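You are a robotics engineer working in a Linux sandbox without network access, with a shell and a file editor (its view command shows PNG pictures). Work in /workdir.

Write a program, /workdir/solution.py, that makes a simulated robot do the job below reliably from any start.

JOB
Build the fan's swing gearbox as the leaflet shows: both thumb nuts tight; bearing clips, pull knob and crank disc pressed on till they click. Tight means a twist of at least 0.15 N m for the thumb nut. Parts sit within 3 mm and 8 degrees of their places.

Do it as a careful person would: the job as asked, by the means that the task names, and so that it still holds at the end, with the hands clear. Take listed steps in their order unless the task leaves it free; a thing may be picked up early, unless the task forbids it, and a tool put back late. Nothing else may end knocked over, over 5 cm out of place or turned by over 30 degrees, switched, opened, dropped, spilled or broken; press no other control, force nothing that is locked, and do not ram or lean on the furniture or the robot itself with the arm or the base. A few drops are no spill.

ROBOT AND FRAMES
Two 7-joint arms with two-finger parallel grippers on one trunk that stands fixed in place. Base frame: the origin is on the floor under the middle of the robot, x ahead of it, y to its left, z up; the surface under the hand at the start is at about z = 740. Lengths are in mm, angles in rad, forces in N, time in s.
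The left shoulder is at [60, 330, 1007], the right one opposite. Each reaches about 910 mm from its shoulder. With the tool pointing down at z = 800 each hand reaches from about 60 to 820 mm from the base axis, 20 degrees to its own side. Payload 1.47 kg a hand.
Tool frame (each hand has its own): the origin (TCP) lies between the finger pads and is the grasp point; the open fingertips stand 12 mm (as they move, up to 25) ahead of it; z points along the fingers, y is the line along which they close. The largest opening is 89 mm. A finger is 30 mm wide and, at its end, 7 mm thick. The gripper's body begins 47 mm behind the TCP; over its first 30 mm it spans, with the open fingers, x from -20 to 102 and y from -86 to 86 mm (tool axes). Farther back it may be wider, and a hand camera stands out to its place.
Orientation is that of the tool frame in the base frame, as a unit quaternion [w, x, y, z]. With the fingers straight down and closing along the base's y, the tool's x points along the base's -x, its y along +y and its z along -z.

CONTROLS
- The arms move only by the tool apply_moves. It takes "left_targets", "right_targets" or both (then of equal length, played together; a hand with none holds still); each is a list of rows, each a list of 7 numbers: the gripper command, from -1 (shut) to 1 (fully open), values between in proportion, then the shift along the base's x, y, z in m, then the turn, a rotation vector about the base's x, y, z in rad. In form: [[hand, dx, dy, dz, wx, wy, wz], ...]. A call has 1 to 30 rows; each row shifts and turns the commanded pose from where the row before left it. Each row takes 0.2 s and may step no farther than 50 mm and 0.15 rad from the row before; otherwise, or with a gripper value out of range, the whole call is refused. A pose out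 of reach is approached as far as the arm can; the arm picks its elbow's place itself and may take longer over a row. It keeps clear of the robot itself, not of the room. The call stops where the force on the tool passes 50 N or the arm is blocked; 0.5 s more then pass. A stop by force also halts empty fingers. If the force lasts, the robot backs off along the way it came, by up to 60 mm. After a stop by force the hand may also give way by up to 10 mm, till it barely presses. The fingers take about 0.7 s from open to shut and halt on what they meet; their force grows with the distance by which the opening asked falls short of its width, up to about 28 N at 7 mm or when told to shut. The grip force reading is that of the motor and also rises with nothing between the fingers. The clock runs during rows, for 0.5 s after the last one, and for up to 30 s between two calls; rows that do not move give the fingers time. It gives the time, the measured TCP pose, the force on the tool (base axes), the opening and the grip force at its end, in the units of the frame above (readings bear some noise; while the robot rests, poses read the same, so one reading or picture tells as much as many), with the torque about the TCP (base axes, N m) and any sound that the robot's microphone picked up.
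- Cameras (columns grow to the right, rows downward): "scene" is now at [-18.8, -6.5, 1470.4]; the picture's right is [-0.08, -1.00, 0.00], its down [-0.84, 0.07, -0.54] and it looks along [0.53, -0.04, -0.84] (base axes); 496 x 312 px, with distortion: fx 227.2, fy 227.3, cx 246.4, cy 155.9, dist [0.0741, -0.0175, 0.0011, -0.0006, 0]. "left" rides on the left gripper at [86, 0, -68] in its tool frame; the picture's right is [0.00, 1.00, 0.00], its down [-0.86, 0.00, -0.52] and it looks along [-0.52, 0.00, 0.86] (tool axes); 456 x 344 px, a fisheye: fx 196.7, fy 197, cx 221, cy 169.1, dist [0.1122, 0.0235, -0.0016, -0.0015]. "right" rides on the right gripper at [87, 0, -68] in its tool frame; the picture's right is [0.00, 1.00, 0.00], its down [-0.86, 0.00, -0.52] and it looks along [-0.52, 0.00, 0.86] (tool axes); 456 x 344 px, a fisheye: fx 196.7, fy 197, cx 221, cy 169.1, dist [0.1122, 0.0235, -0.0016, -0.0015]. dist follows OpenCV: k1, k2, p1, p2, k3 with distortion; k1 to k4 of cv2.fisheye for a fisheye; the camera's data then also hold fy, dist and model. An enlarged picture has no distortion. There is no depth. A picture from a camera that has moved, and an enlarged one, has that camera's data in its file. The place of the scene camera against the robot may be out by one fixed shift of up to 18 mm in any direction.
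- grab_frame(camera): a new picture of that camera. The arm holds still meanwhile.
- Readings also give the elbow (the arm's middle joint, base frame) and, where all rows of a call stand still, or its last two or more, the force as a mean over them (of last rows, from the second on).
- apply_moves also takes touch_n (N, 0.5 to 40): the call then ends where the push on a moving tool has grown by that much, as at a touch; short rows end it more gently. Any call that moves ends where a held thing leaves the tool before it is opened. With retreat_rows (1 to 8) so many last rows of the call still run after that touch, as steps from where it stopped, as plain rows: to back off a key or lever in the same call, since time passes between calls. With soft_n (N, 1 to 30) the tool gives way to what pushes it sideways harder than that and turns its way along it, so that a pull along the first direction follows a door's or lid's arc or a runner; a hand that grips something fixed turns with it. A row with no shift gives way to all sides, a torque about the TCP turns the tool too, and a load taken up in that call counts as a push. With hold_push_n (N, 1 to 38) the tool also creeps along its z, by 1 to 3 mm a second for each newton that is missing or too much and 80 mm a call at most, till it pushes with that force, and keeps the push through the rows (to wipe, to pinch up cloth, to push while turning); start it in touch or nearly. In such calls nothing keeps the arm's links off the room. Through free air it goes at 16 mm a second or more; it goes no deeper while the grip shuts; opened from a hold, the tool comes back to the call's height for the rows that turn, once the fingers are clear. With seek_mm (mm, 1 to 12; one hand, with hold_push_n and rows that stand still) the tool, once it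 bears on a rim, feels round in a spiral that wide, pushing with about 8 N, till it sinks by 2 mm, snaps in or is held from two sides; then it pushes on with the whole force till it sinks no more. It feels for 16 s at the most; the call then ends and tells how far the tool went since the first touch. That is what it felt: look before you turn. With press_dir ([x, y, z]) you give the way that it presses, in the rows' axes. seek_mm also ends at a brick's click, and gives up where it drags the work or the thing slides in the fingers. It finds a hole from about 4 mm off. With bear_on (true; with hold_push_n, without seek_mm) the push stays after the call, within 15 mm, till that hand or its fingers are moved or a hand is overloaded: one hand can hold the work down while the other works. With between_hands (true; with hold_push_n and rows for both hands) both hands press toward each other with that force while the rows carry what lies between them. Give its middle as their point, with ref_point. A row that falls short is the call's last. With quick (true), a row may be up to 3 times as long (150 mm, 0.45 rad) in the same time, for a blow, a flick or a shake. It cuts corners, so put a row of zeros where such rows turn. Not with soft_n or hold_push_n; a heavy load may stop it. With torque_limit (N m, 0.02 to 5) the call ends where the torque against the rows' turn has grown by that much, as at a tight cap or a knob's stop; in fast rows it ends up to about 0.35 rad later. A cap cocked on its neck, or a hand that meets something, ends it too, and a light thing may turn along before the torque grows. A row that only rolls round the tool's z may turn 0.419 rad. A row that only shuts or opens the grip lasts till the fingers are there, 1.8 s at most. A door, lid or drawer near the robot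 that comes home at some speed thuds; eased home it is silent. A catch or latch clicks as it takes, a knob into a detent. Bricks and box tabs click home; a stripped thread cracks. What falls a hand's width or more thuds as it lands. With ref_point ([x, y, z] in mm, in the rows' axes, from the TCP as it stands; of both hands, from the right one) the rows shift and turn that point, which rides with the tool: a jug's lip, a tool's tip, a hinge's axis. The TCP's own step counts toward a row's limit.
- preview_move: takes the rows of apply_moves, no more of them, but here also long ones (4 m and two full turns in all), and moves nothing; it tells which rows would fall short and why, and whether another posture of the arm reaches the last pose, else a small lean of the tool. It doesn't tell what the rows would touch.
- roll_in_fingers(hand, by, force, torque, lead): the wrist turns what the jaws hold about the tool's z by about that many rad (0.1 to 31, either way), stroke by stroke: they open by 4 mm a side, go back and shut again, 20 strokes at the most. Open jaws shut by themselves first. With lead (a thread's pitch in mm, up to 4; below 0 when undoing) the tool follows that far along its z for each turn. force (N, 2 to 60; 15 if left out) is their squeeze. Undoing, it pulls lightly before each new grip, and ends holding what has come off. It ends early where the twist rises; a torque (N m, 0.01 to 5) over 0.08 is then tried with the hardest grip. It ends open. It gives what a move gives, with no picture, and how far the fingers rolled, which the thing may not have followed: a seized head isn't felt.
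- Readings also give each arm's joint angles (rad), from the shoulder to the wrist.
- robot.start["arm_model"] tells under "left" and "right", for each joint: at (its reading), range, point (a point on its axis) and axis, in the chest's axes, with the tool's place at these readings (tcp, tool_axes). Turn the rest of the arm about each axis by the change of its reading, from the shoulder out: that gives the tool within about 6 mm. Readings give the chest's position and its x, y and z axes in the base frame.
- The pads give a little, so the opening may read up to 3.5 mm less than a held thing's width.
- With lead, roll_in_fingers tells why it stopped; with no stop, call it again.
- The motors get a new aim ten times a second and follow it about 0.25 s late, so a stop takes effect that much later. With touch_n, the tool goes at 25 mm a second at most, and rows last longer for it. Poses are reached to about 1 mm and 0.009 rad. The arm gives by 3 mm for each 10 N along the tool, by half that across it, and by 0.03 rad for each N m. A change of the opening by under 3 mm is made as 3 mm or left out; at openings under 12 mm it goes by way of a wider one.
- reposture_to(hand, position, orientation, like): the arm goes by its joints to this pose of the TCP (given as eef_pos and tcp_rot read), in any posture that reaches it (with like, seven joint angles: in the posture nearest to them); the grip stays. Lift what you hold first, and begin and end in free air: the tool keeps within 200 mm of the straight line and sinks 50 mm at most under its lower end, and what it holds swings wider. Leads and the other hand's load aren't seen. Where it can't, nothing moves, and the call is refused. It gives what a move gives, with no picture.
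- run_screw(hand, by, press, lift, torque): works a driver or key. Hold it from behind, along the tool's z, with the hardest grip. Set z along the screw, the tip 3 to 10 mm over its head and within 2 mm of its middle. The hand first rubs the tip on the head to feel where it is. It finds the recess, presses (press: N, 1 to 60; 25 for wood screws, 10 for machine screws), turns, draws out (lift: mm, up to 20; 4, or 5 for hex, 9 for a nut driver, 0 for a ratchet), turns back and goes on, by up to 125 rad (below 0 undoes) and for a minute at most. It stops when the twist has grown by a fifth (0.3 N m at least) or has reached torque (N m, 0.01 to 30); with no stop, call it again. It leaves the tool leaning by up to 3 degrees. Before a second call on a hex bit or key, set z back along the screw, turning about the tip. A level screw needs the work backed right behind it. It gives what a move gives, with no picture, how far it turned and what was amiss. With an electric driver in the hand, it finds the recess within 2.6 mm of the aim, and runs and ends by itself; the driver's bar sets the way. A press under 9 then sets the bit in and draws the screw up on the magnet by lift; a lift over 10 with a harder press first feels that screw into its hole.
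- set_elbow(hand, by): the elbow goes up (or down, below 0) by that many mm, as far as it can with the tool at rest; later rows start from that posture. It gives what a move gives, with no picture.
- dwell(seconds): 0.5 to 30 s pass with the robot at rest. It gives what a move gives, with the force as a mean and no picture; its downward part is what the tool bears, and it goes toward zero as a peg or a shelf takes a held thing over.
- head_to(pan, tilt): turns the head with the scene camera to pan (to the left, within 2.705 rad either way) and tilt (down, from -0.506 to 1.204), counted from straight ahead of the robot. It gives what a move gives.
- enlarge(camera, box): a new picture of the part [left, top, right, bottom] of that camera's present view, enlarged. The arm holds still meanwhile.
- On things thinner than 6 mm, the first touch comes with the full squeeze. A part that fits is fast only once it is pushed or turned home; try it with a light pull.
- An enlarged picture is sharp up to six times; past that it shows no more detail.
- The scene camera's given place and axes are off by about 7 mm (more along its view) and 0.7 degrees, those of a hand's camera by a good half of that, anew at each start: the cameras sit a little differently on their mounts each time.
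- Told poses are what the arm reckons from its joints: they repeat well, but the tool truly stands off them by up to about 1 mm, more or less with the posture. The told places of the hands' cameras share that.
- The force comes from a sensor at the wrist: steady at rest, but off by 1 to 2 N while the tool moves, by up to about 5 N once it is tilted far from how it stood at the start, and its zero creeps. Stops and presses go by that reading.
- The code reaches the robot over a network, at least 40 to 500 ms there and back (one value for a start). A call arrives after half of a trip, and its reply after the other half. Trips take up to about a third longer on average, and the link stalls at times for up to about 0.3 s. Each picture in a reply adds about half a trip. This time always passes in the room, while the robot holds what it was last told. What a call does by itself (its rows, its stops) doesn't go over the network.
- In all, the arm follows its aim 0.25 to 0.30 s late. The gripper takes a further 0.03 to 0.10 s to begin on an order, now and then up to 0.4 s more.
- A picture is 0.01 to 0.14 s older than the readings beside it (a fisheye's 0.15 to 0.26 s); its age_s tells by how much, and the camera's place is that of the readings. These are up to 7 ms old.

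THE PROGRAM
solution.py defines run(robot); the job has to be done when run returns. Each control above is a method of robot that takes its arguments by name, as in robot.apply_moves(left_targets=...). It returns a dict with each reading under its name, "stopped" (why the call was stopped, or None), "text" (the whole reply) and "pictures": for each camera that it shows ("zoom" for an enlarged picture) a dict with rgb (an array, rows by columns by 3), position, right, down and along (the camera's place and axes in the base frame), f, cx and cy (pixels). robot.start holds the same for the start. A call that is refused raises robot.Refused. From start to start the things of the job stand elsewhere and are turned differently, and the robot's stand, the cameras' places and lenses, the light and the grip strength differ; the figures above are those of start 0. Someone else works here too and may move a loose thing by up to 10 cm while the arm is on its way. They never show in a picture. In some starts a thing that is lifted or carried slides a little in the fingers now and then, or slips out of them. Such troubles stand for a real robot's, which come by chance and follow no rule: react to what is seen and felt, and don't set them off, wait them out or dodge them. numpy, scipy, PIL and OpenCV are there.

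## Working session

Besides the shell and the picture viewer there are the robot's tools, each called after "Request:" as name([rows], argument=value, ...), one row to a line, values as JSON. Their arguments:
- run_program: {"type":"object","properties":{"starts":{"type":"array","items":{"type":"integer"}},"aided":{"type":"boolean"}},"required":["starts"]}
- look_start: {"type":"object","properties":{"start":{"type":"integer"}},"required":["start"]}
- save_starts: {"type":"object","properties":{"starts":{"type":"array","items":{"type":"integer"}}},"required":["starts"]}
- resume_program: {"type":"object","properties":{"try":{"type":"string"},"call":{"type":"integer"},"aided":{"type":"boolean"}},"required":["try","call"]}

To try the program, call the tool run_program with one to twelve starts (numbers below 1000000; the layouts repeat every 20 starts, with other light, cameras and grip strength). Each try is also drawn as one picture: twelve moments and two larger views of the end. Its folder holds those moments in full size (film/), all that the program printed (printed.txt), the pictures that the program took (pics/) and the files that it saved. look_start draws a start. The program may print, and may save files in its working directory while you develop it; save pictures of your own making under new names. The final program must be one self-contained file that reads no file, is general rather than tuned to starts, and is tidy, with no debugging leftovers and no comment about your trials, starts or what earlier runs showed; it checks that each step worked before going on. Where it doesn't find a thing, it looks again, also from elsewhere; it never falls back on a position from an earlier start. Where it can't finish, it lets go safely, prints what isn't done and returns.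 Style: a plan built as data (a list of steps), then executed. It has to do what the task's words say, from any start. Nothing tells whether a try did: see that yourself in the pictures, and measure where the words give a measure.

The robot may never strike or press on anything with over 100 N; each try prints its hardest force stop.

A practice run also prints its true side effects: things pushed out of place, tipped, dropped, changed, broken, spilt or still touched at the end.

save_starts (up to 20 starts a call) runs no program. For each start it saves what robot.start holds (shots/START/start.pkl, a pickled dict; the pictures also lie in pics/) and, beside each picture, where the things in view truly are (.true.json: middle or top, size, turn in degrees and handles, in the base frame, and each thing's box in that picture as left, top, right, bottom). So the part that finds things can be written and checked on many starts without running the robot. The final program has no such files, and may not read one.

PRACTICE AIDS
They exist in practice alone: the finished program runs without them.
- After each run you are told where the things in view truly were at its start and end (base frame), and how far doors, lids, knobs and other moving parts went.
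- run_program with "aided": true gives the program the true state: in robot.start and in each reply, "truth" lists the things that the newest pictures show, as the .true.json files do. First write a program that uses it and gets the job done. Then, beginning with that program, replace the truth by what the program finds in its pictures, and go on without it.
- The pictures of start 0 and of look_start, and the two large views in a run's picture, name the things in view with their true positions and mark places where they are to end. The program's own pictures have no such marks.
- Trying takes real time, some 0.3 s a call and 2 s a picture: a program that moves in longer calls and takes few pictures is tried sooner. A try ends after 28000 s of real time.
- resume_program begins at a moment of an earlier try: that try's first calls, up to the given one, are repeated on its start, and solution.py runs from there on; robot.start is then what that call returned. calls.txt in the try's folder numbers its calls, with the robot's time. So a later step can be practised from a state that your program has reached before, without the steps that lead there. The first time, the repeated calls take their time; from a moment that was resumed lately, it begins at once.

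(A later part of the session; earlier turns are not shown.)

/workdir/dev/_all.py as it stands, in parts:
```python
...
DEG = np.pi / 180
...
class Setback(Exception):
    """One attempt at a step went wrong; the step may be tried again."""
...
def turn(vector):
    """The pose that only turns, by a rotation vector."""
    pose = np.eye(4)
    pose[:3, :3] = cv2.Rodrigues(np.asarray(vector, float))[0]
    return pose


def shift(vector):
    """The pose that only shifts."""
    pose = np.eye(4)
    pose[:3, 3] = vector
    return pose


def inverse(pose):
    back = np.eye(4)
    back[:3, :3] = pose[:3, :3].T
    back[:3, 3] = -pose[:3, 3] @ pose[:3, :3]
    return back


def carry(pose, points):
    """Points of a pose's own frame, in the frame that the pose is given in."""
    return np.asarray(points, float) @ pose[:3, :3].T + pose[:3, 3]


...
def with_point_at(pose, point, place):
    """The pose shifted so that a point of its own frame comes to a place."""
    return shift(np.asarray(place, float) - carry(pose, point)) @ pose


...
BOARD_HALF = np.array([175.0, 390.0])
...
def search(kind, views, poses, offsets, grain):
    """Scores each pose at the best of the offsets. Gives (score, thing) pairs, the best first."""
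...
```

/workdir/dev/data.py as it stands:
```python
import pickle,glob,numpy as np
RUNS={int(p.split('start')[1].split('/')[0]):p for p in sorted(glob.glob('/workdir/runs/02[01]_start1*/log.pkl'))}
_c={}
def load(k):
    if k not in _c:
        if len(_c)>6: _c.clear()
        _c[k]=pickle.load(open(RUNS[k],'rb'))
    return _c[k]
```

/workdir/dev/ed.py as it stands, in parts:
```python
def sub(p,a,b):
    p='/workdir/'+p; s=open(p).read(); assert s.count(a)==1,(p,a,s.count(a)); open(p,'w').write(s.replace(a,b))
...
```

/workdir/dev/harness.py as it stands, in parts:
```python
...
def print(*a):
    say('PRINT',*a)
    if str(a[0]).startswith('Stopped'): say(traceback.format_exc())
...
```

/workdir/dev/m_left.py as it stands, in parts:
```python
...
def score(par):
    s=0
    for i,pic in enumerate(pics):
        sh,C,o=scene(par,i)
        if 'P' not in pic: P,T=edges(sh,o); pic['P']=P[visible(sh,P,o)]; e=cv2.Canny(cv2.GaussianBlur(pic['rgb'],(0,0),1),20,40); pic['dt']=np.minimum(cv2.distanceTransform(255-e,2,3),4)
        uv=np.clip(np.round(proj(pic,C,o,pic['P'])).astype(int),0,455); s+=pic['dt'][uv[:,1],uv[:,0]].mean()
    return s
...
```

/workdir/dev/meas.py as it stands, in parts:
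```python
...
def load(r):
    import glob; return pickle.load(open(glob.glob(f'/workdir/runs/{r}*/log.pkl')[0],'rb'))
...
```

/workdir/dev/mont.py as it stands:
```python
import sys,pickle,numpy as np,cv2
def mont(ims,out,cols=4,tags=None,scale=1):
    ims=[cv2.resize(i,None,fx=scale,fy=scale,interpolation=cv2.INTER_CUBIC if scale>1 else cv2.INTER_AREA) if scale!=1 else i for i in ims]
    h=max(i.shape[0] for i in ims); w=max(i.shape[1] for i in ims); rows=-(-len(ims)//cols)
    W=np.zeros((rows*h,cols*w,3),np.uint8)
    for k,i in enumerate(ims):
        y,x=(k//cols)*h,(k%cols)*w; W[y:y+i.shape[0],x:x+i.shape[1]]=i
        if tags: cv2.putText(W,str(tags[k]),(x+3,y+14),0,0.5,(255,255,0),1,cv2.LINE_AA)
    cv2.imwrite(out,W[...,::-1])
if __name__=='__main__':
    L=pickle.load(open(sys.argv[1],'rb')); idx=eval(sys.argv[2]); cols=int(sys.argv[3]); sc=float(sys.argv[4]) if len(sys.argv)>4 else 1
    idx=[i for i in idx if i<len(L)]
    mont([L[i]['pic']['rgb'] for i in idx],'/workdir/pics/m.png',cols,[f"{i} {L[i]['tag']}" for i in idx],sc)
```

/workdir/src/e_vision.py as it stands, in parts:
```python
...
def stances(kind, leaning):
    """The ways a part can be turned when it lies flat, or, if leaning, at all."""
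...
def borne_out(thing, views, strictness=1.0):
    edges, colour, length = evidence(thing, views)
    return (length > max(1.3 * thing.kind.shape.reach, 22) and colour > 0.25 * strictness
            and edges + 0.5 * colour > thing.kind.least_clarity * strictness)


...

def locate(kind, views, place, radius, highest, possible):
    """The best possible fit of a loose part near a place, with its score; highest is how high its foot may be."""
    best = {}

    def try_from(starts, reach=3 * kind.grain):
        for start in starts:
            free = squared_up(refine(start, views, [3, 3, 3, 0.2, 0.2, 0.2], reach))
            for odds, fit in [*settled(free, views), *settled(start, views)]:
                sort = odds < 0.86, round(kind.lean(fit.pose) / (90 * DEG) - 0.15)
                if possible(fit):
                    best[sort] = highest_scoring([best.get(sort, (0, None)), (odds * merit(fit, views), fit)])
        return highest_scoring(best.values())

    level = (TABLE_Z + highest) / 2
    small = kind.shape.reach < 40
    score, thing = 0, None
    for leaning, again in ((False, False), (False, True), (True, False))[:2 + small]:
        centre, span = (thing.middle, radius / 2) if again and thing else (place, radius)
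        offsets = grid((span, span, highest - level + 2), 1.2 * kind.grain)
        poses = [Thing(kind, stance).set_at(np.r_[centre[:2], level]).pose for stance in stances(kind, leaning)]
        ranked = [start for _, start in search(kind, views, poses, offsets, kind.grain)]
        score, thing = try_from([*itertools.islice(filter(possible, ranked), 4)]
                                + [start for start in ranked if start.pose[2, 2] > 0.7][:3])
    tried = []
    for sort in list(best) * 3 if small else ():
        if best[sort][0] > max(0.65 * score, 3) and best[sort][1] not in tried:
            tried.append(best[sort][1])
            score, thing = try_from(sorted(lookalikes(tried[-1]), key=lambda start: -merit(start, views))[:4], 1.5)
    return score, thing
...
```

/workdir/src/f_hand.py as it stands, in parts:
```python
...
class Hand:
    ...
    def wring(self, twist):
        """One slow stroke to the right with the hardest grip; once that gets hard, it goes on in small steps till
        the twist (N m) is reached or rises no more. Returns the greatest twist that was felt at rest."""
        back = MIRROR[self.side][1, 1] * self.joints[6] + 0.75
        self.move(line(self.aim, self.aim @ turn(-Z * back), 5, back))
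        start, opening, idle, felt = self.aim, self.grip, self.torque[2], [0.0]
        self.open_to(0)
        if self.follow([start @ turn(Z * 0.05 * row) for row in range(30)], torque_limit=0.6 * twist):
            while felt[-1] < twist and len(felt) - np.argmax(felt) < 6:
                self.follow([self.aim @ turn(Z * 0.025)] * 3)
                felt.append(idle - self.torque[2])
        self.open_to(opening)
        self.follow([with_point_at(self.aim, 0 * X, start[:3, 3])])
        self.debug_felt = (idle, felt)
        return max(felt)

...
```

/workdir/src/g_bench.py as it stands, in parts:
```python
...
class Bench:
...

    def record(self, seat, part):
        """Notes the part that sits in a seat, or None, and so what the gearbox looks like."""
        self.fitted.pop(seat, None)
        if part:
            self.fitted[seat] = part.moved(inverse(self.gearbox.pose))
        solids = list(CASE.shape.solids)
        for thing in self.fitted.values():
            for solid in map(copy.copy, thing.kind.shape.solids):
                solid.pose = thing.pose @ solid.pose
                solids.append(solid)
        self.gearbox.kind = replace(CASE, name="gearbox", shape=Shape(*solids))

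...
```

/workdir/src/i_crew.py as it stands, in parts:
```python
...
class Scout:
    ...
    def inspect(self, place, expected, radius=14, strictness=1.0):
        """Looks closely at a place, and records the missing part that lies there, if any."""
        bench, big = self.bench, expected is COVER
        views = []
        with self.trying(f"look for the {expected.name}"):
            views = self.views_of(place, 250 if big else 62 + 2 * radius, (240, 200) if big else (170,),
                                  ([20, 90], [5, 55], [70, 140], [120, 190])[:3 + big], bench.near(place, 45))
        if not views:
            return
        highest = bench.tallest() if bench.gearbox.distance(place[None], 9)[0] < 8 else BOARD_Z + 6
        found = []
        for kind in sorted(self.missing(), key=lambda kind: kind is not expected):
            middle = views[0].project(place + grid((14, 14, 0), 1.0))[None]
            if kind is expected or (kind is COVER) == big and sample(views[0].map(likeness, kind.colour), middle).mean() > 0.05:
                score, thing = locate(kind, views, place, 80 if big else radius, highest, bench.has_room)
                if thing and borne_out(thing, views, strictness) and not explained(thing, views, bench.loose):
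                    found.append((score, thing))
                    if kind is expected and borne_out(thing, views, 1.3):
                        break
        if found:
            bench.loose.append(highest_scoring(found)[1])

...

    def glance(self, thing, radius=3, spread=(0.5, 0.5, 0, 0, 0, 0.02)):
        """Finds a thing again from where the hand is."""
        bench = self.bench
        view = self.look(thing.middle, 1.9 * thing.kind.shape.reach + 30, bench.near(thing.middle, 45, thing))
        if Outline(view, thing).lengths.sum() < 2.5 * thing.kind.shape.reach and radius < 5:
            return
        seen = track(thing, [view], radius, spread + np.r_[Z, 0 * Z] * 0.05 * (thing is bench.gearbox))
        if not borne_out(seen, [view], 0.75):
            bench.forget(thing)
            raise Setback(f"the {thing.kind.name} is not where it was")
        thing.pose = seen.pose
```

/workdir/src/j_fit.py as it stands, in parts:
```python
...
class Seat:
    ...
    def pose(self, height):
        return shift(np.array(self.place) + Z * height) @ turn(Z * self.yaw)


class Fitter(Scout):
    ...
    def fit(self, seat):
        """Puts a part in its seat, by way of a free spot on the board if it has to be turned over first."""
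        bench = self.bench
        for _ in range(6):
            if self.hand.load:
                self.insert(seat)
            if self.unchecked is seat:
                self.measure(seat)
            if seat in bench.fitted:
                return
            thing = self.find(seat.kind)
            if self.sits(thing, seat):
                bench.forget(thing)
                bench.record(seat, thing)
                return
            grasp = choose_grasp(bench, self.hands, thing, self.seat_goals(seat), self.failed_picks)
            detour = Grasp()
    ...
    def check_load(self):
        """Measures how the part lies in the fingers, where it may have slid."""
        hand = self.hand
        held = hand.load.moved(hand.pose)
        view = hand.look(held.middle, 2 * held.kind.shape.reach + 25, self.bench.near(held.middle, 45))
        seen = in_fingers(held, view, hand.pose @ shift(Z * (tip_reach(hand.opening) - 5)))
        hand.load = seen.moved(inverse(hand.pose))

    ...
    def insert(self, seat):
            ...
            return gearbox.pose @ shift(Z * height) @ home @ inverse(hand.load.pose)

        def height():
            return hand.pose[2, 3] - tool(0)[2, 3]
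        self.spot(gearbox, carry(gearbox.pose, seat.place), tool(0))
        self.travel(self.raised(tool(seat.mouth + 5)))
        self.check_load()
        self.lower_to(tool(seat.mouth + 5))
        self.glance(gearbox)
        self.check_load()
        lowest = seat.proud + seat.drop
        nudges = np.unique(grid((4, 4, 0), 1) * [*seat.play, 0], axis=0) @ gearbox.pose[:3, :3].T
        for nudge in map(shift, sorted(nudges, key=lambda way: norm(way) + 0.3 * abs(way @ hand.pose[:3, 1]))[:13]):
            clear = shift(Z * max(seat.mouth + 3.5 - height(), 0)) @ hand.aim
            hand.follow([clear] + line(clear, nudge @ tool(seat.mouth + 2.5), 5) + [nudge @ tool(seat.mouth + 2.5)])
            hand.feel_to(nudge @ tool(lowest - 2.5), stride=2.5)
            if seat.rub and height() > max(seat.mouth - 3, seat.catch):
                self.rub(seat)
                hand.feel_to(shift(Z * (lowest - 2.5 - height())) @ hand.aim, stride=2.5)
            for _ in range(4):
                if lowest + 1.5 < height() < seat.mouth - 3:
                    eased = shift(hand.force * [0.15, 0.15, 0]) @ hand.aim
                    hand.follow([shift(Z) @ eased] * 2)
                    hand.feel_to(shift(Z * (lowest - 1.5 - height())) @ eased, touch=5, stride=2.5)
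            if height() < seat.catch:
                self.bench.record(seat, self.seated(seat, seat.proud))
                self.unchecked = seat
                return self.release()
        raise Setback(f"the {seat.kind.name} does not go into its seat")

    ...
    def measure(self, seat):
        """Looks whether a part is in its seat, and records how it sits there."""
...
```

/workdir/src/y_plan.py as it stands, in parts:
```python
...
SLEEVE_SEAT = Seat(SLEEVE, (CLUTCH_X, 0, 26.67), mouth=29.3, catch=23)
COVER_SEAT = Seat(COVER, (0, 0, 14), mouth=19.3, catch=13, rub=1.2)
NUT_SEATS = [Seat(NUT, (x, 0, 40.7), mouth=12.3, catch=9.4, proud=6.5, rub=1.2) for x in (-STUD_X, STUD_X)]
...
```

```bash
cd /workdir; cat > dev/step.sh <<'E'
#!/bin/bash
# step.sh 'glob' 'step words' 'regex'
for f in /workdir/runs/$1/out.txt; do echo "== $(echo $f | cut -d/ -f4)"; awk -v w="STEP $2" 'index($0,w){p=1;next} /STEP/{p=0} p' $f | grep -E "$3" | sed -E 's/ +/ /g; s/\[ /[/g; s/ c[0-9]+ / /' | cut -c1-${4:-130}; done
E
chmod +x dev/step.sh; dev/step.sh '029*' 'put on the pull knob' 'TOUCH part \[-2|MEASURE|RUBBED' | head -60; dev/step.sh '032*' 'put on the red gear' 'TOUCH part \[ ?2|MEASURE' | head -50
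```

```text
== 029_start162
1944 v234 feel TOUCH part [-24.8 0.1 58.1] low 43.7 miss [0.2 -0.7 4.2] F [-0.6 0.1 1.1]
1947 v234 feel TOUCH part [-24.7 0. 58.2] low 43.8 miss [-0. -0.1 4.4] F [-0.9 0.5 1.3]
1950 v234 feel TOUCH part [-24.8 0.3 58.1] low 43.7 miss [0.4 0. 4.2] F [-1.1 0.6 1.5]
1952 v234 feel TOUCH part [-24.8 0. 58.1] low 43.7 miss [-0.1 -0.1 4. ] F [-0.9 0.1 1.6]
1955 v234 feel TOUCH part [-25. -0.1 58.1] low 43.6 miss [0. 0.2 4.1] F [-1. 0.6 1.5]
1971 v236 MEASURE pull knob True miss [0.3 -0.2 1.3] ang 0.3 ev [0.64 0.06 354.2 ] err [1.2 0.7 -0.5]
== 029_start165
1984 v246 feel TOUCH part [-25.3 -0.2 56.9] low 42.4 miss [-0.1 -0.2 2.8] F [0.7 0.3 0.7]
1994 v248 MEASURE pull knob True miss [-0.2 -0. 1.6] ang 0.2 ev [0.67 0.19 355.11] err [-0.5 0.1 0.3]
== 029_start167
== 029_start169
1964 v229 feel TOUCH part [-25.4 0.2 58.9] low 44.4 miss [0.2 -0. 4.9] F [-1.4 1.9 2.1]
1967 v229 feel TOUCH part [-25.4 0.4 58.9] low 44.4 miss [0.4 -0.4 4.7] F [-1.5 1.8 1.9]
1970 v229 feel TOUCH part [-25.6 0.2 58.7] low 44.2 miss [0. 0. 4.7] F [-0.8 1.5 2. ]
1973 v229 feel TOUCH part [-25.6 0.2 58.9] low 44.4 miss [0.1 -0.2 5.2] F [-1.3 1.2 2. ]
1976 v229 feel TOUCH part [-25.6 0.1 59.2] low 44.7 miss [0.1 -0.2 5.2] F [-0.8 1.1 1.7]
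1989 v231 MEASURE pull knob True miss [0.1 0.1 1.3] ang 0.3 ev [0.64 0.03 355.69] err [-0.6 0.2 0. ]
== 029_start170
1708 v218 feel TOUCH part [-25.6 0.3 56.4] low 41.9 miss [0.4 0.1 2.4] F [-0.5 -0.5 0.7]
1718 v220 MEASURE pull knob True miss [0.1 0.1 1.7] ang 0.4 ev [0.65 0.07 354.76] err [0.8 -1.3 -0.1]
== 029_start172
1988 v232 feel TOUCH part [-25.3 0.1 57.6] low 43.1 miss [0. -0.3 3.6] F [0.9 -0.5 1.9]
1998 v234 MEASURE pull knob True miss [0.2 -0.1 1.5] ang 0.2 ev [0.66 0.05 354.6 ] err [-0.1 0.1 0.1]
== 029_start174
1808 v223 feel TOUCH part [-26.1 -1. 71.6] low 57.1 miss [-1. 0.6 17.6] F [-0.7 0.2 0.9]
1819 v223 RUBBED part [-24.5 -0.3 71.5] low 57.0 [-0.8 0.1 3.4]
1820 v223 feel TOUCH part [-25.7 -0.6 71.5] low 57.0 miss [0.4 -0.4 18.9] F [-0.9 -0.1 1.8]
1823 v223 feel TOUCH part [-27.1 0. 71.6] low 57.2 miss [0.1 0.1 17.7] F [-0.8 0.3 0.6]
1834 v223 RUBBED part [-26. -0.4 70. ] low 55.5 [-0.9 0.1 0.2]
1836 v223 feel TOUCH part [-25.7 0. 62.6] low 48.1 miss [-0.1 -1.4 8.6] F [-0.7 0. 0. ]
1838 v223 feel TOUCH part [-26.5 0.5 62. ] low 47.5 miss [0.6 0.8 8.6] F [-1.2 0.2 0.3]
1841 v223 feel TOUCH part [-26.2 0.3 58.3] low 43.8 miss [-0.1 -0.3 4.6] F [-0.9 0. 1.5]
1844 v223 feel TOUCH part [-26.2 0. 58.2] low 43.8 miss [-0.1 -0.1 3.4] F [-0.6 -0.5 1.1]
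1846 v223 feel TOUCH part [-26. 0.1 58.4] low 43.9 miss [0.1 -0.1 3.9] F [-0.7 -0.1 1.5]
1859 v225 MEASURE pull knob True miss [0.3 -0.1 1.6] ang 0.5 ev [0.62 0.03 355.86] err [0.1 0.5 -0.1]
== 029_start175
2144 v247 feel TOUCH part [-24.5 0.5 59. ] low 44.5 miss [0.4 -1. 5. ] F [0.9 -2.3 1. ]
2147 v247 feel TOUCH part [-24.4 0.3 59. ] low 44.5 miss [-0.3 0.1 5.3] F [1.5 -2.5 1.5]
2150 v247 feel TOUCH part [-24.5 0.6 59. ] low 44.5 miss [0.1 0.5 4.7] F [0.9 -2.2 1.6]
2153 v247 feel TOUCH part [-24.6 0.9 59. ] low 44.5 miss [0.2 0.4 4. ] F [0.8 -2.1 1.5]
2156 v247 feel TOUCH part [-24.2 0.6 59. ] low 44.5 miss [-0.4 -0.1 4. ] F [1.1 -2. 1.7]
2169 v249 MEASURE pull knob True miss [-0.1 -0.1 1. ] ang 0.7 ev [0.61 0.03 354.51] err [0.1 0.1 -0.3]
== 029_start178
== 029_start179
1864 v218 feel TOUCH part [-25.1 0.6 57. ] low 42.6 miss [0.6 -0.3 3. ] F [0.1 3.2 -0.2]
1878 v220 MEASURE pull knob True miss [-0. 0.4 1.6] ang 0.3 ev [0.63 0.02 354.86] err [-0. 0.2 0.1]
== 032_start186
1199 v159 feel TOUCH part [25.5 0.8 30.5] low 26.4 miss [0.7 -0.2 2.5] F [0. 0.5 0.3]
1211 v161 MEASURE large red gear True miss [0.5 0.7 0.5] ang 2.1 ev [0.64 0.71 415.46] err [-0.2 -0.1 -0.3]
== 032_start187
1394 v179 feel TOUCH part [25.6 0.2 31.1] low 27.0 miss [0.2 -0.4 3.1] F [0.5 -0.9 0.4]
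1407 v181 MEASURE large red gear True miss [0.3 0.3 0. ] ang 2.4 ev [0.71 0.7 416.11] err [-0.4 1. -0.6]
== 032_start188
1124 v170 feel TOUCH part [24.9 0.6 32. ] low 28.0 miss [0.6 0.4 4. ] F [0.6 0. 0.7]
1126 v170 feel TOUCH part [24.5 0.8 31.9] low 27.9 miss [0.1 0.4 3.8] F [0.4 0. 0. ]
1137 v172 MEASURE large red gear True miss [-0.4 0.8 1.3] ang 1.9 ev [0.64 0.76 395.79] err [-0.1 -0.7 1.1]
== 032_start191
1077 v165 feel TOUCH part [24.8 -0.1 31.1] low 27.1 miss [-0.1 0.6 3.1] F [0. 0.8 -0.3]
1086 v167 MEASURE large red gear True miss [-0.1 0.4 1.4] ang 1.3 ev [0.65 0.84 397.59] err [0.1 -0.3 1.2]
== 032_start193
1197 v165 feel TOUCH part [25.3 0.2 37.8] low 33.7 miss [0.1 0.1 9.8] F [-0.3 0.5 0. ]
1200 v165 feel TOUCH part [26. 0.3 36.6] low 32.5 miss [0.1 -0.7 8.9] F [-0.4 -0.3 -0.5]
1203 v165 feel TOUCH part [26.1 -0.1 36.4] low 32.3 miss [-0.3 -0.1 8.3] F [-0.5 -1. -0.4]
1206 v165 feel TOUCH part [25.9 -0.6 32.2] low 28.1 miss [-0.3 0.3 4.8] F [-0.2 0.5 0.6]
1209 v165 feel TOUCH part [26. 0.3 32.1] low 28.0 miss [0.8 -0.3 4.1] F [-0.1 0.3 0.4]
1221 v167 MEASURE large red gear True miss [-0. 0.1 1.2] ang 1.3 ev [0.66 0.78 421.28] err [0.1 -0.1 0.6]
== 032_start196
1117 v159 feel TOUCH part [24.9 -0. 31.4] low 27.3 miss [0. 0.5 3.4] F [0.8 -0.1 0.4]
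1127 v161 MEASURE large red gear True miss [-0.7 0.4 0.9] ang 1.2 ev [0.64 0.78 389.85] err [-0.3 0.5 0.3]
== 032_start197
1122 v175 feel TOUCH part [25.2 0.7 31.8] low 27.7 miss [0.7 0.2 3.7] F [0.2 -0.2 0.8]
1131 v177 MEASURE large red gear True miss [-0.2 0.4 1.5] ang 1.2 ev [0.69 0.85 397.84] err [0.2 -1. 1.6]
== 032_start198
1099 v165 feel TOUCH part [25.4 0.3 31.2] low 27.1 miss [0.3 0. 3.2] F [0. 0.3 0.3]
1108 v167 MEASURE large red gear True miss [0.6 0.2 1. ] ang 1.7 ev [0.7 0.78 420.18] err [-0.9 0.2 0.6]
== 032_start200
1022 v169 feel TOUCH part [24.6 -0.5 60.2] low 56.1 miss [-0.4 0.7 32.2] F [0.3 0. 0. ]
1024 v169 feel TOUCH part [23.7 -0.1 60.1] low 56.0 miss [-0. -0. 32.1] F [0.6 0.1 0.5]
1029 v169 feel TOUCH part [26.7 0. 31.3] low 27.2 miss [-0.1 0.2 3.3] F [0.4 -0.1 0.6]
1037 v171 MEASURE large red gear True miss [-0.1 -0. 0.4] ang 2.7 ev [0.67 0.71 414.56] err [1.7 -0.7 -0. ]
== 032_start201
1262 v167 feel TOUCH part [25.9 -0.4 32.1] low 28.0 miss [-0.2 -0.6 4.1] F [0.1 -0.4 1. ]
1264 v167 feel TOUCH part [25.8 0.1 32. ] low 27.9 miss [0.4 0.2 3.9] F [-0.1 -0.4 1.1]
1267 v167 feel TOUCH part [26.1 -0.1 31.9] low 27.8 miss [-0.2 -0.2 3.8] F [-0.3 -0.4 1.1]
1277 v169 MEASURE large red gear True miss [0.2 -0.1 0.9] ang 1.7 ev [0.65 0.8 413.06] err [-1.4 0.4 0.5]
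== 032_start203
1070 v165 feel TOUCH part [24.7 0.3 31.6] low 27.5 miss [0.2 0.6 3.6] F [0.5 0.1 0.6]
1082 v167 MEASURE large red gear True miss [-0.2 0.2 1. ] ang 1.3 ev [0.7 0.76 402.99] err [0.5 0. 1. ]
== 032_start204
1142 v166 feel TOUCH part [26.1 1. 31.6] low 27.5 miss [1. -0.8 3.5] F [0.6 -0.2 -0.8]
1153 v168 MEASURE large red gear True miss [1. 0.8 0.9] ang 1.3 ev [0.71 0.77 420.63] err [0. -0.6 0.6]
```

```bash
cd /workdir; python3 - <<'E'
import glob,re,numpy as np
rows=[]
for f in sorted(glob.glob('runs/029_*/out.txt')+glob.glob('runs/032_*/out.txt')):
    L=open(f).read().splitlines(); step=''
    for i,l in enumerate(L):
        m=re.search(r'STEP (.*) real',l)
        if m: step=m.group(1)
        if 'track glance gearbox' in l and 'feel free part' in L[i-1]:
            ev=[float(x) for x in re.search(r'ev \[([^\]]*)\]',l).group(1).split()]
            mv=[float(x) for x in re.search(r'moved \[([^\]]*)\]',l).group(1).split()]
            rows.append((np.hypot(*mv[:2]),ev,mv,f[5:17],step,l.split()[2]))
rows.sort(key=lambda r:-r[0])
print(len(rows),np.percentile([r[0] for r in rows],[50,75,90,95,99]).round(2))
for r in rows[:22]: print(round(r[0],2),*r[1:])
E
```

```text
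253 [0.36 0.52 0.7  0.83 1.21]
1.92 [0.51, 0.41, 1692.84] [-1.48, 1.22, -0.36] 032_start200 put on the second bearing clip v87
1.27 [0.62, 0.49, 1699.72] [-1.17, 0.49, -0.27] 032_start196 put on the second bearing clip v93
1.26 [0.67, 0.62, 1352.98] [1.25, 0.14, 0.12] 029_start165 put on the pull knob v245
1.17 [0.68, 0.97, 2227.07] [-1.17, 0.04, -0.14] 032_start198 put on the spacer v155
1.09 [0.65, 0.56, 1680.77] [0.83, -0.71, -0.22] 032_start196 put on the first bearing clip v76
1.02 [0.74, 0.99, 2051.05] [-0.98, -0.27, -0.01] 032_start198 put on the clutch sleeve v173
0.96 [0.57, 0.36, 1696.3] [-0.64, 0.72, -0.24] 029_start174 put on the second bearing clip v99
0.92 [0.67, 0.72, 2185.66] [-0.43, -0.81, 0.14] 029_start165 put on the first bearing clip v96
0.9 [0.62, 0.84, 892.46] [0.51, -0.74, 0.11] 032_start188 put on the first thumb nut v212
0.85 [0.65, 0.65, 1267.05] [0.05, 0.85, 0.12] 029_start165 put on the red gear v185
0.84 [0.64, 0.64, 1721.95] [-0.69, 0.48, -0.11] 032_start200 press the second bearing clip home v103
0.84 [0.66, 0.69, 2147.03] [-0.12, -0.83, 0.03] 032_start198 put on the first bearing clip v82
0.83 [0.62, 0.54, 1766.89] [-0.62, 0.55, -0.15] 029_start162 put on the second bearing clip v105
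0.83 [0.7, 0.95, 1684.15] [0.68, 0.47, 0.03] 032_start200 put in the brass axle v114
0.79 [0.8, 0.75, 436.56] [-0.31, -0.73, 0.01] 029_start174 put on the pull knob v222
0.79 [0.71, 0.97, 1690.84] [-0.78, -0.09, -0.04] 029_start169 put in the brass axle v109
0.78 [0.62, 0.64, 2173.73] [-0.78, 0.07, -0.06] 032_start186 put on the first bearing clip v82
0.78 [0.63, 0.72, 2154.26] [-0.75, 0.22, -0.26] 029_start178 put on the first bearing clip v82
0.78 [0.69, 0.95, 1459.08] [-0.0, 0.78, -0.03] 032_start200 put in the first steel axle v123
0.76 [0.7, 0.84, 1500.18] [0.44, 0.62, -0.0] 032_start196 put in the first steel axle v113
0.76 [0.66, 0.96, 1845.27] [0.73, 0.21, 0.03] 029_start175 put on the double gear v152
0.75 [0.69, 0.96, 1659.12] [0.71, 0.24, -0.03] 029_start175 put in the brass axle v110
```

```bash
cd /workdir; cat dev/t_one.py dev/lib.py dev/t_loc.py | head -120; grep -h "locate" runs/0{29,32}_*/out.txt | grep OK | awk '{for(i=1;i<=NF;i++) if($i=="lean" && $(i+1)!=0 && $(i+1)!=90 && $(i+1)!=180) print}' | sed -E 's/ +/ /g; s/\[ /[/g; s/ c[0-9]+ / /' | cut -c1-150
```

```text
"""t_one.py run:view:kind ..."""
import sys; sys.path.insert(0,'/workdir/dev')
import lib
from lib import *
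ims=[]
for spec in sys.argv[1:]:
    run,i,kn=spec.split(':'); run=run.replace('s','_start'); i=int(i); L=nlog(run); B=bench_of_run(run,L)
    views=[NV(L[i-1]),NV(L[i])]; kind=[k for k in KINDS if kn in k.name][0]; e=L[i]
    t=min([t for v in views for t in v.truth if kn in t['name']],key=lambda t:norm(t['centre']-e['P']),default=dict(centre=e['P'],tilt=-1))
    seen=[]; m0=lib.merit
    def m(f,v): r=m0(f,v); seen.append((r,len(seen),f)); return r
    lib.merit=m
    sc,f=locate(kind,views,e['P'],80 if kind is COVER else (e['size']-62)/2,754,B.has_room); lib.merit=m0
    print(spec,'->',round(sc,1),t['centre'],t['tilt'],len(seen),'WIN',(f.middle-t['centre']).round(1),kind.lean(f.pose)/DEG,np.array(evidence(f,views)))
    for r,n,g in [x for x in sorted(seen,key=lambda x:-x[0]) if kind.lean(x[2].pose)<float(__import__('os').environ.get('LEAN',9))][:7]: print('  ',n,round(r,1),(g.middle-t['centre']).round(1),'lean %.0f low %.1f'%(kind.lean(g.pose)/DEG,g.lowest),np.array(evidence(g,views)))
    if 'LEAN' in __import__('os').environ: f=max([x for x in seen if kind.lean(x[2].pose)<1],key=lambda x:x[0])[2]
    ims+=[draw(v,fs,(e['P'],2.6*kind.shape.reach+10),260) for v in views for fs in ([],[f])]
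mont(ims,'/workdir/pics/m.png',4,['']*len(ims))
import glob,sys,time,pickle
exec(compile(''.join(open(f).read() for f in sorted(glob.glob('/workdir/src/*.py'))),'/workdir/dev/_all.py','exec'))
open('/workdir/dev/_all.py','w').write(''.join(open(f).read() for f in sorted(glob.glob('/workdir/src/*.py'))))
from data import *
from mont import mont
np.set_printoptions(precision=2,suppress=True,linewidth=200)
cv2.setNumThreads(1)
BY={k.name:k for k in KINDS}
def draw(view,things,crop=None,size=300,colour=(255,0,255)):
    """crop: (centre3d, mm)"""
    if crop is not None:
        c=view.project(np.array(crop[0],float)); h=crop[1]/2*view.scale(np.array(crop[0],float))
    else: c=view.size/2; h=view.size.max()/2
    s=size/(2*h); M=np.array([[s,0,-(c[0]-h)*s],[0,s,-(c[1]-h)*s]])
    im=cv2.warpAffine(np.clip(view.rgb,0,255).astype(np.uint8),M,(size,size),flags=cv2.INTER_CUBIC)
    for t in things:
        if t is None: continue
        for p in Outline(view,t).pixels:
            q=np.round(M@np.r_[p,1]).astype(int)
            if 0<=q[0]<size and 0<=q[1]<size: im[q[1],q[0]]=colour; im[q[1],max(q[0]-1,0)]=colour
    return im
def truth_of(L):
    T=[]
    for e in [L[0]['start']]+L:
        for t in e['truth'] or []:
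            if not any(u['name']==t['name'] and norm(np.subtract(u['centre'],t['centre']))<20 for u in T): T.append(t)
    return T
try:
    CAL=pickle.load(open('/workdir/dev/cal.pkl','rb')); BLUE=pickle.load(open('/workdir/dev/blue.pkl','rb'))
except Exception: pass
def VW(k,e,screens=()): return View(e['pic'],CAL[k,e['hand']],BOARD_BLUE/BLUE[k,e['hand']],screens)
def case_of(L):
    red=[t for t in truth_of(L) if 'red gear' in t['name']][0]; return np.array([red['centre'][0]+135,red['centre'][1]+145,748])
# ---- new-format logs
ALL={**BY,**{k.name:k for k in (CASE,BOARD,FIXTURES,LEAFLET)}}
def nlog(name):
    p=glob.glob('/workdir/runs/%s*/log.pkl'%name); assert len(p)>=1,p
    return pickle.load(open(sorted(p,key=len)[0],'rb'))
def gearbox_of(e,pose):
    b=Bench(None,None,Thing(CASE,pose))
    for i,(n,p) in enumerate(e['fitted']): b.record(i,Thing(ALL[n],pose@p))
    return b.gearbox
def thing_of(e,n,p):
    if n=='fingers': return Thing(Kind('fingers','black',finger_shape(round(e['opening'],1))),p)
    if n=='gearbox': return gearbox_of(e,p)
    return Thing(ALL[n],p)
def NV(e):
    p=dict(e['pic']); p['rgb']=cv2.imdecode(p['rgb'],1)[...,::-1]
    v=View(p,e['correction'],e['gains'],[thing_of(e,*s) for s in e['screens']]); v.truth=e['truth']; return v
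def ntruth(L):
    T=[]
    for e in L:
        for t in e['truth'] or []:
            if not any(u['name']==t['name'] and norm(np.subtract(u['centre'],t['centre']))<20 for u in T): T.append(t)
    return T

import re
def bench_of_run(run,L):
    r=[x for x in open('/workdir/runs/%s/out.txt'%run) if 'SURVEY' in x][0]
    m=re.search(r'board \[(.*?)\] (\S+) leaflet \[(.*?)\] (\S+)',r)
    f=lambda k,a,b: Thing(k,shift(np.array(a.split(),float))@turn(Z*float(b)*DEG))
    board=f(BOARD,m[1],m[2])
    return Bench(board,f(LEAFLET,m[3],m[4]),Thing(CASE,board.pose@shift([35,0,0])@turn(-Z*np.pi/2)))
"""regression of locate on logged inspect pairs: t_loc.py part/of runs-glob [kind substring]"""
import sys; sys.path.insert(0,'/workdir/dev')
from lib import *
import os
k,n=map(int,sys.argv[1].split('/'))
runs=sorted(os.path.basename(p) for p in glob.glob('/workdir/runs/'+sys.argv[2]))[k::n]
for run in runs:
    L=nlog(run); i=0; B=bench_of_run(run,L)
    while i<len(L)-1:
        e=L[i]
        if not(e['tag']=='inspect'==L[i+1]['tag'] and np.allclose(e['P'],L[i+1]['P'])): i+=1; continue
        views=[NV(L[i]),NV(L[i+1])]; i+=2; big=e['size']>200
        T=[(norm((t['centre']-e['P'])[:2]),t) for v in views for t in v.truth if t['name'] in BY and big==('cover' in t['name'])]
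        if not T or e['load']: continue
        d,t=min(T,key=lambda x:x[0])
        if d>(80 if big else 32) or (len(sys.argv)>3 and sys.argv[3] not in t['name']): continue
        kind=BY[t['name']]; t0=time.time()
        m,f=locate(kind,views,e['P'],80 if big else max(20,d+3),max(754,t['foot_top_z'][0]+3),B.has_room)
        if f is None: print(run,i-1,kind.name,'NONE'); continue
        er=f.middle-t['centre']; lean=kind.lean(f.pose)/DEG
        bad=norm(er)>1.8 or (abs(lean-t['tilt'])>5 and abs(180-lean-t['tilt'])>5*kind.same_inverted and kind is not WORM)
        print(run[2:3]+run[-4:],i-1,kind.name,'d %.0f'%d,er.round(1),'lean %.0f/%d'%(lean,t['tilt']),np.array(evidence(f,views)),'%.1f %.0fs'%(m,time.time()-t0),'BAD' if bad else '',flush=True)
 247 v37 locate white worm wheel at [413.3 42.9 751.9] lean 17 yaw -4.7 err [0.3 -0.1 -1.1] ev [0.65 0.61 575.84] merit 11.3 OK 17.1s
 284 v41 locate pull knob at [424.2 -166. 758.4] lean 77 yaw -165.2 err [0.2 0. 0.4] ev [0.45 0.66 350.15] merit 6.1 OK 10.8s
 347 v47 locate clutch sleeve at [633.1 -88.9 748.7] lean 47 yaw -0.5 err [0.1 -0.9 -0.3] ev [0.71 0.9 241.23] merit 10.0 OK 8.8s
 265 v37 locate white worm wheel at [412.3 44.9 754.9] lean 30 yaw -52.3 err [-0.7 1.9 1.9] ev [0.5 0.68 571.83] merit 9.0 OK 23.7s
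1111 v138 locate white worm wheel at [412.1 45. 755.2] lean 30 yaw -54.0 err [-0.9 2. 2.2] ev [0.49 0.67 571.58] merit 8.7 OK 9.0s
 249 v39 locate crank disc at [222. -262.3 755.2] lean 31 yaw -223.9 err [0. 0.7 -0.8] ev [0.76 0.58 424.4 ] merit 11.4 OK 50.2s
 246 v39 locate crank disc at [320.6 -289.7 754.9] lean 27 yaw -41.6 err [-0.4 0.3 -0.1] ev [0.79 0.76 493.18] merit 14.6 OK 51.6s
 283 v47 locate clutch sleeve at [271.4 23.3 748.8] lean 47 yaw -174.6 err [0.4 0.3 -0.2] ev [0.75 0.94 214.15] merit 10.2 OK 8.4s
 607 v97 locate bearing clip at [464.5 -3.2 767.7] lean 5 yaw -179.6 err [-0.5 -0.2 -0.3] ev [0.78 0.92 247.99] merit 11.3 OK 12.7s
 344 v45 locate thumb nut at [319.1 -289. 749.4] lean 46 yaw 1.5 err [-0.9 0. -0.6] ev [0.78 0.79 288.07] merit 11.2 OK 9.3s
 925 v132 locate white worm wheel at [312.2 232.8 752.6] lean 17 yaw 0.9 err [0.2 -0.2 0.6] ev [0.69 0.58 582.18] merit 11.9 OK 4.2s
```

```bash
cd /workdir; python3 dev/t_one.py '032s187:37:wheel' '032s187:138:wheel' '029s167:37:wheel'
```

```text
032s187:37:wheel -> 8.9 [413.0, 43.0, 753.0] 17 370 WIN [-0.8  2.2  2.2] 31.795481355052235 [  0.51   0.66 568.98]
   149 10.5 [-0.8  2.2  2.2] lean 32 low 739.8 [  0.51   0.66 568.98]
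   281 10.3 [-0.8  2.2  2.6] lean 31 low 740.2 [  0.5    0.67 571.28]
   275 10.3 [-0.8  2.1  2. ] lean 32 low 739.6 [  0.51   0.65 568.97]
   276 10.3 [-0.8  2.2  2.4] lean 32 low 740.0 [  0.51   0.65 571.28]
   148 10.3 [-0.8  2.2  2.3] lean 32 low 739.9 [  0.5    0.65 568.91]
   145 10.3 [-1.   2.1  3.1] lean 31 low 740.9 [  0.47   0.72 573.09]
   151 10.3 [-0.8  2.2  2.5] lean 31 low 740.2 [  0.5    0.66 571.51]
032s187:138:wheel -> 8.6 [413.0, 43.0, 753.0] 17 452 WIN [-1.   2.   2.2] 30.145789325486362 [  0.49   0.67 571.53]
   368 10.2 [-1.   2.   2.2] lean 30 low 740.0 [  0.49   0.67 571.53]
   196 10.2 [-0.9  1.9  1.9] lean 30 low 739.8 [  0.5    0.66 571.59]
   446 10.1 [-1.   2.   2.2] lean 30 low 740.0 [  0.49   0.67 571.51]
   366 10.0 [-0.9  2.   2.2] lean 30 low 740.0 [  0.49   0.65 571.51]
   193 9.9 [-0.8  2.   2.3] lean 29 low 740.3 [  0.49   0.65 567.87]
   367 9.9 [-0.9  2.   2. ] lean 31 low 739.8 [  0.49   0.65 571.38]
   195 9.9 [-0.8  2.1  2.7] lean 29 low 740.6 [  0.49   0.65 570.12]
029s167:37:wheel -> 11.3 [413.0, 43.0, 753.0] 17 242 WIN [ 0.3 -0.1 -1.1] 16.5518468906188 [  0.65   0.61 575.83]
   74 13.3 [ 0.3 -0.1 -1.1] lean 17 low 739.3 [  0.65   0.61 575.83]
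   158 13.3 [ 0.3 -0.1 -1.1] lean 16 low 739.3 [  0.65   0.61 575.85]
   151 13.3 [ 0.2 -0.  -0.5] lean 17 low 739.9 [  0.64   0.63 575.94]
   73 13.3 [ 0.2  0.  -0.4] lean 17 low 740.0 [  0.63   0.64 575.94]
   157 13.3 [ 0.2  0.  -0.4] lean 17 low 740.0 [  0.63   0.64 575.94]
   75 13.3 [ 0.2  0.  -0.5] lean 17 low 740.0 [  0.64   0.63 575.94]
   71 13.3 [ 0.2  0.  -0.4] lean 17 low 740.0 [  0.64   0.63 575.94]
```

```bash
cd /workdir; python3 - <<'E'
exec(open('/workdir/dev/ed.py').read())
# locate with slopes
sub('src/e_vision.py','''def locate(kind, views, place, radius, highest, possible):
    """The best possible fit of a loose part near a place, with its score; highest is how high its foot may be."""
''','''def locate(kind, views, place, radius, highest, possible, slopes=()):
    """The best possible fit of a loose part near a place, with its score.

    highest is how high its foot may be, and slopes are turns by which it is likely to be tipped there.
    """
''')
sub('src/e_vision.py','''    for leaning, again in ((False, False), (False, True), (True, False))[:2 + small]:
        centre, span = (thing.middle, radius / 2) if again and thing else (place, radius)
''','''    level_stances = stances(kind, False)
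    rounds = [level_stances, level_stances]
    if small:
        rounds += [stances(kind, True), [slope @ stance for slope in slopes for stance in level_stances]]
    for number, turns in enumerate(filter(len, rounds)):
        centre, span = (thing.middle, radius / 2) if number == 1 and thing else (place, radius)
''')
sub('src/e_vision.py','for stance in stances(kind, leaning)]\n        ranked','for stance in turns]\n        ranked')
sub('src/g_bench.py','''    def record(self, seat, part):''','''    def slopes(self, place):
        """The turns by which a part at a place may be tipped because it lies across the board's edge."""
        local = carry(inverse(self.board.pose), place)
        outward = [self.board.pose[:3, k] * np.sign(local[k]) for k in (0, 1) if abs(abs(local[k]) - BOARD_HALF[k]) < 25]
        return [turn(np.cross(Z, out) * angle * DEG) for out in outward for angle in (16, 25, 35, 46)]

    def record(self, seat, part):''')
sub('src/i_crew.py','highest, bench.has_room)','highest, bench.has_room,\n                                      bench.slopes(place))')
# glance clarity
sub('src/i_crew.py','''    def glance(self, thing, radius=3, spread=(0.5, 0.5, 0, 0, 0, 0.02)):
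        """Finds a thing again from where the hand is."""''','''    def glance(self, thing, radius=3, spread=(0.5, 0.5, 0, 0, 0, 0.02), strictness=0.75):
        """Finds a thing again from where the hand is; the new fit is taken if it is borne out so strictly."""''')
sub('src/i_crew.py','''            raise Setback(f"the {thing.kind.name} is not where it was")
        thing.pose = seen.pose''','''            raise Setback(f"the {thing.kind.name} is not where it was")
        if borne_out(seen, [view], strictness):
            thing.pose = seen.pose''')
sub('src/j_fit.py','''        self.glance(gearbox)
        self.check_load()''','''        self.glance(gearbox, strictness=1.7)
        self.check_load()''')
# ease with twist
sub('src/j_fit.py','''            for _ in range(4):
                if lowest + 1.5 < height() < seat.mouth - 3:
                    eased = shift(hand.force * [0.15, 0.15, 0]) @ hand.aim
''','''            for twist in np.array([0, 0.05, -0.1, 0.075]) * (seat.kind.round_about is Z):
                if lowest + 1.5 < height() < seat.mouth - 3:
                    axis = carry(hand.aim, hand.load.middle)
                    eased = with_point_at(turn(Z * twist), axis, axis + hand.force * [0.15, 0.15, 0]) @ hand.aim
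''')
sub('src/y_plan.py','mouth=19.3, catch=13, rub=1.2)','mouth=19.3, catch=13, rub=2.3)')
# press failure -> full look
sub('src/j_fit.py','''            self.measure(seat)
            raise Setback(f"the {seat.kind.name} did not click")''','''            self.bench.record(seat, None)
            raise Setback(f"the {seat.kind.name} did not click")''')
# wring sign
sub('src/f_hand.py','felt.append(idle - self.torque[2])','felt.append(self.torque[2] - idle)')
sub('dev/t_one.py','754,B.has_room)','754,B.has_room,B.slopes(e["P"]))')
sub('dev/t_loc.py',"+3),B.has_room)","+3),B.has_room,B.slopes(e['P']))")
E
time python3 dev/t_one.py '032s187:37:wheel' '032s187:138:wheel' '029s167:37:wheel' '032s188:39:crank' '032s200:47:sleeve' '032s201:45:nut' | grep -- '->'; grep -h "locate pull knob" runs/032_start193/out.txt runs/029_start167/out.txt | cut -c1-170
```

```text
032s187:37:wheel -> 10.6 [413.0, 43.0, 753.0] 17 334 WIN [-0.2  0.1  0.5] 17.379814779588507 [  0.63   0.59 572.31]
032s187:138:wheel -> 10.8 [413.0, 43.0, 753.0] 17 351 WIN [-0.5  0.3  1.3] 16.70101378873847 [  0.64   0.6  569.99]
029s167:37:wheel -> 11.4 [413.0, 43.0, 753.0] 17 216 WIN [ 0.2 -0.  -0.5] 16.658716490552226 [  0.64   0.63 575.97]
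032s188:39:crank -> 10.5 [222.0, -263.0, 756.0] 31 319 WIN [ 0.4  0.4 -0.1] 31.511525679122855 [  0.72   0.55 423.66]
032s200:47:sleeve -> 10.2 [271.0, 23.0, 749.0] 45 156 WIN [ 0.4  0.3 -0.3] 46.69133336224625 [  0.75   0.94 215.56]
032s201:45:nut -> 11.2 [320.0, -289.0, 750.0] 46 158 WIN [-0.9 -0.  -0.5] 45.72497602432636 [  0.78   0.78 288.01]
 308 c122 v41   locate pull knob at [ 353.3 -106.2  754.5] lean 180 yaw -0.0 err [-0.7 -0.2 -0.5] ev [  0.72   0.78 514.85] merit 15.4 OK 13.9s
 284 c120 v41   locate pull knob at [ 424.2 -166.   758.4] lean 77 yaw -165.2 err [0.2 0.  0.4] ev [  0.45   0.66 350.15] merit 6.1 OK 10.8s
real	0m30.963s
user	0m31.003s
sys	0m0.105s
```

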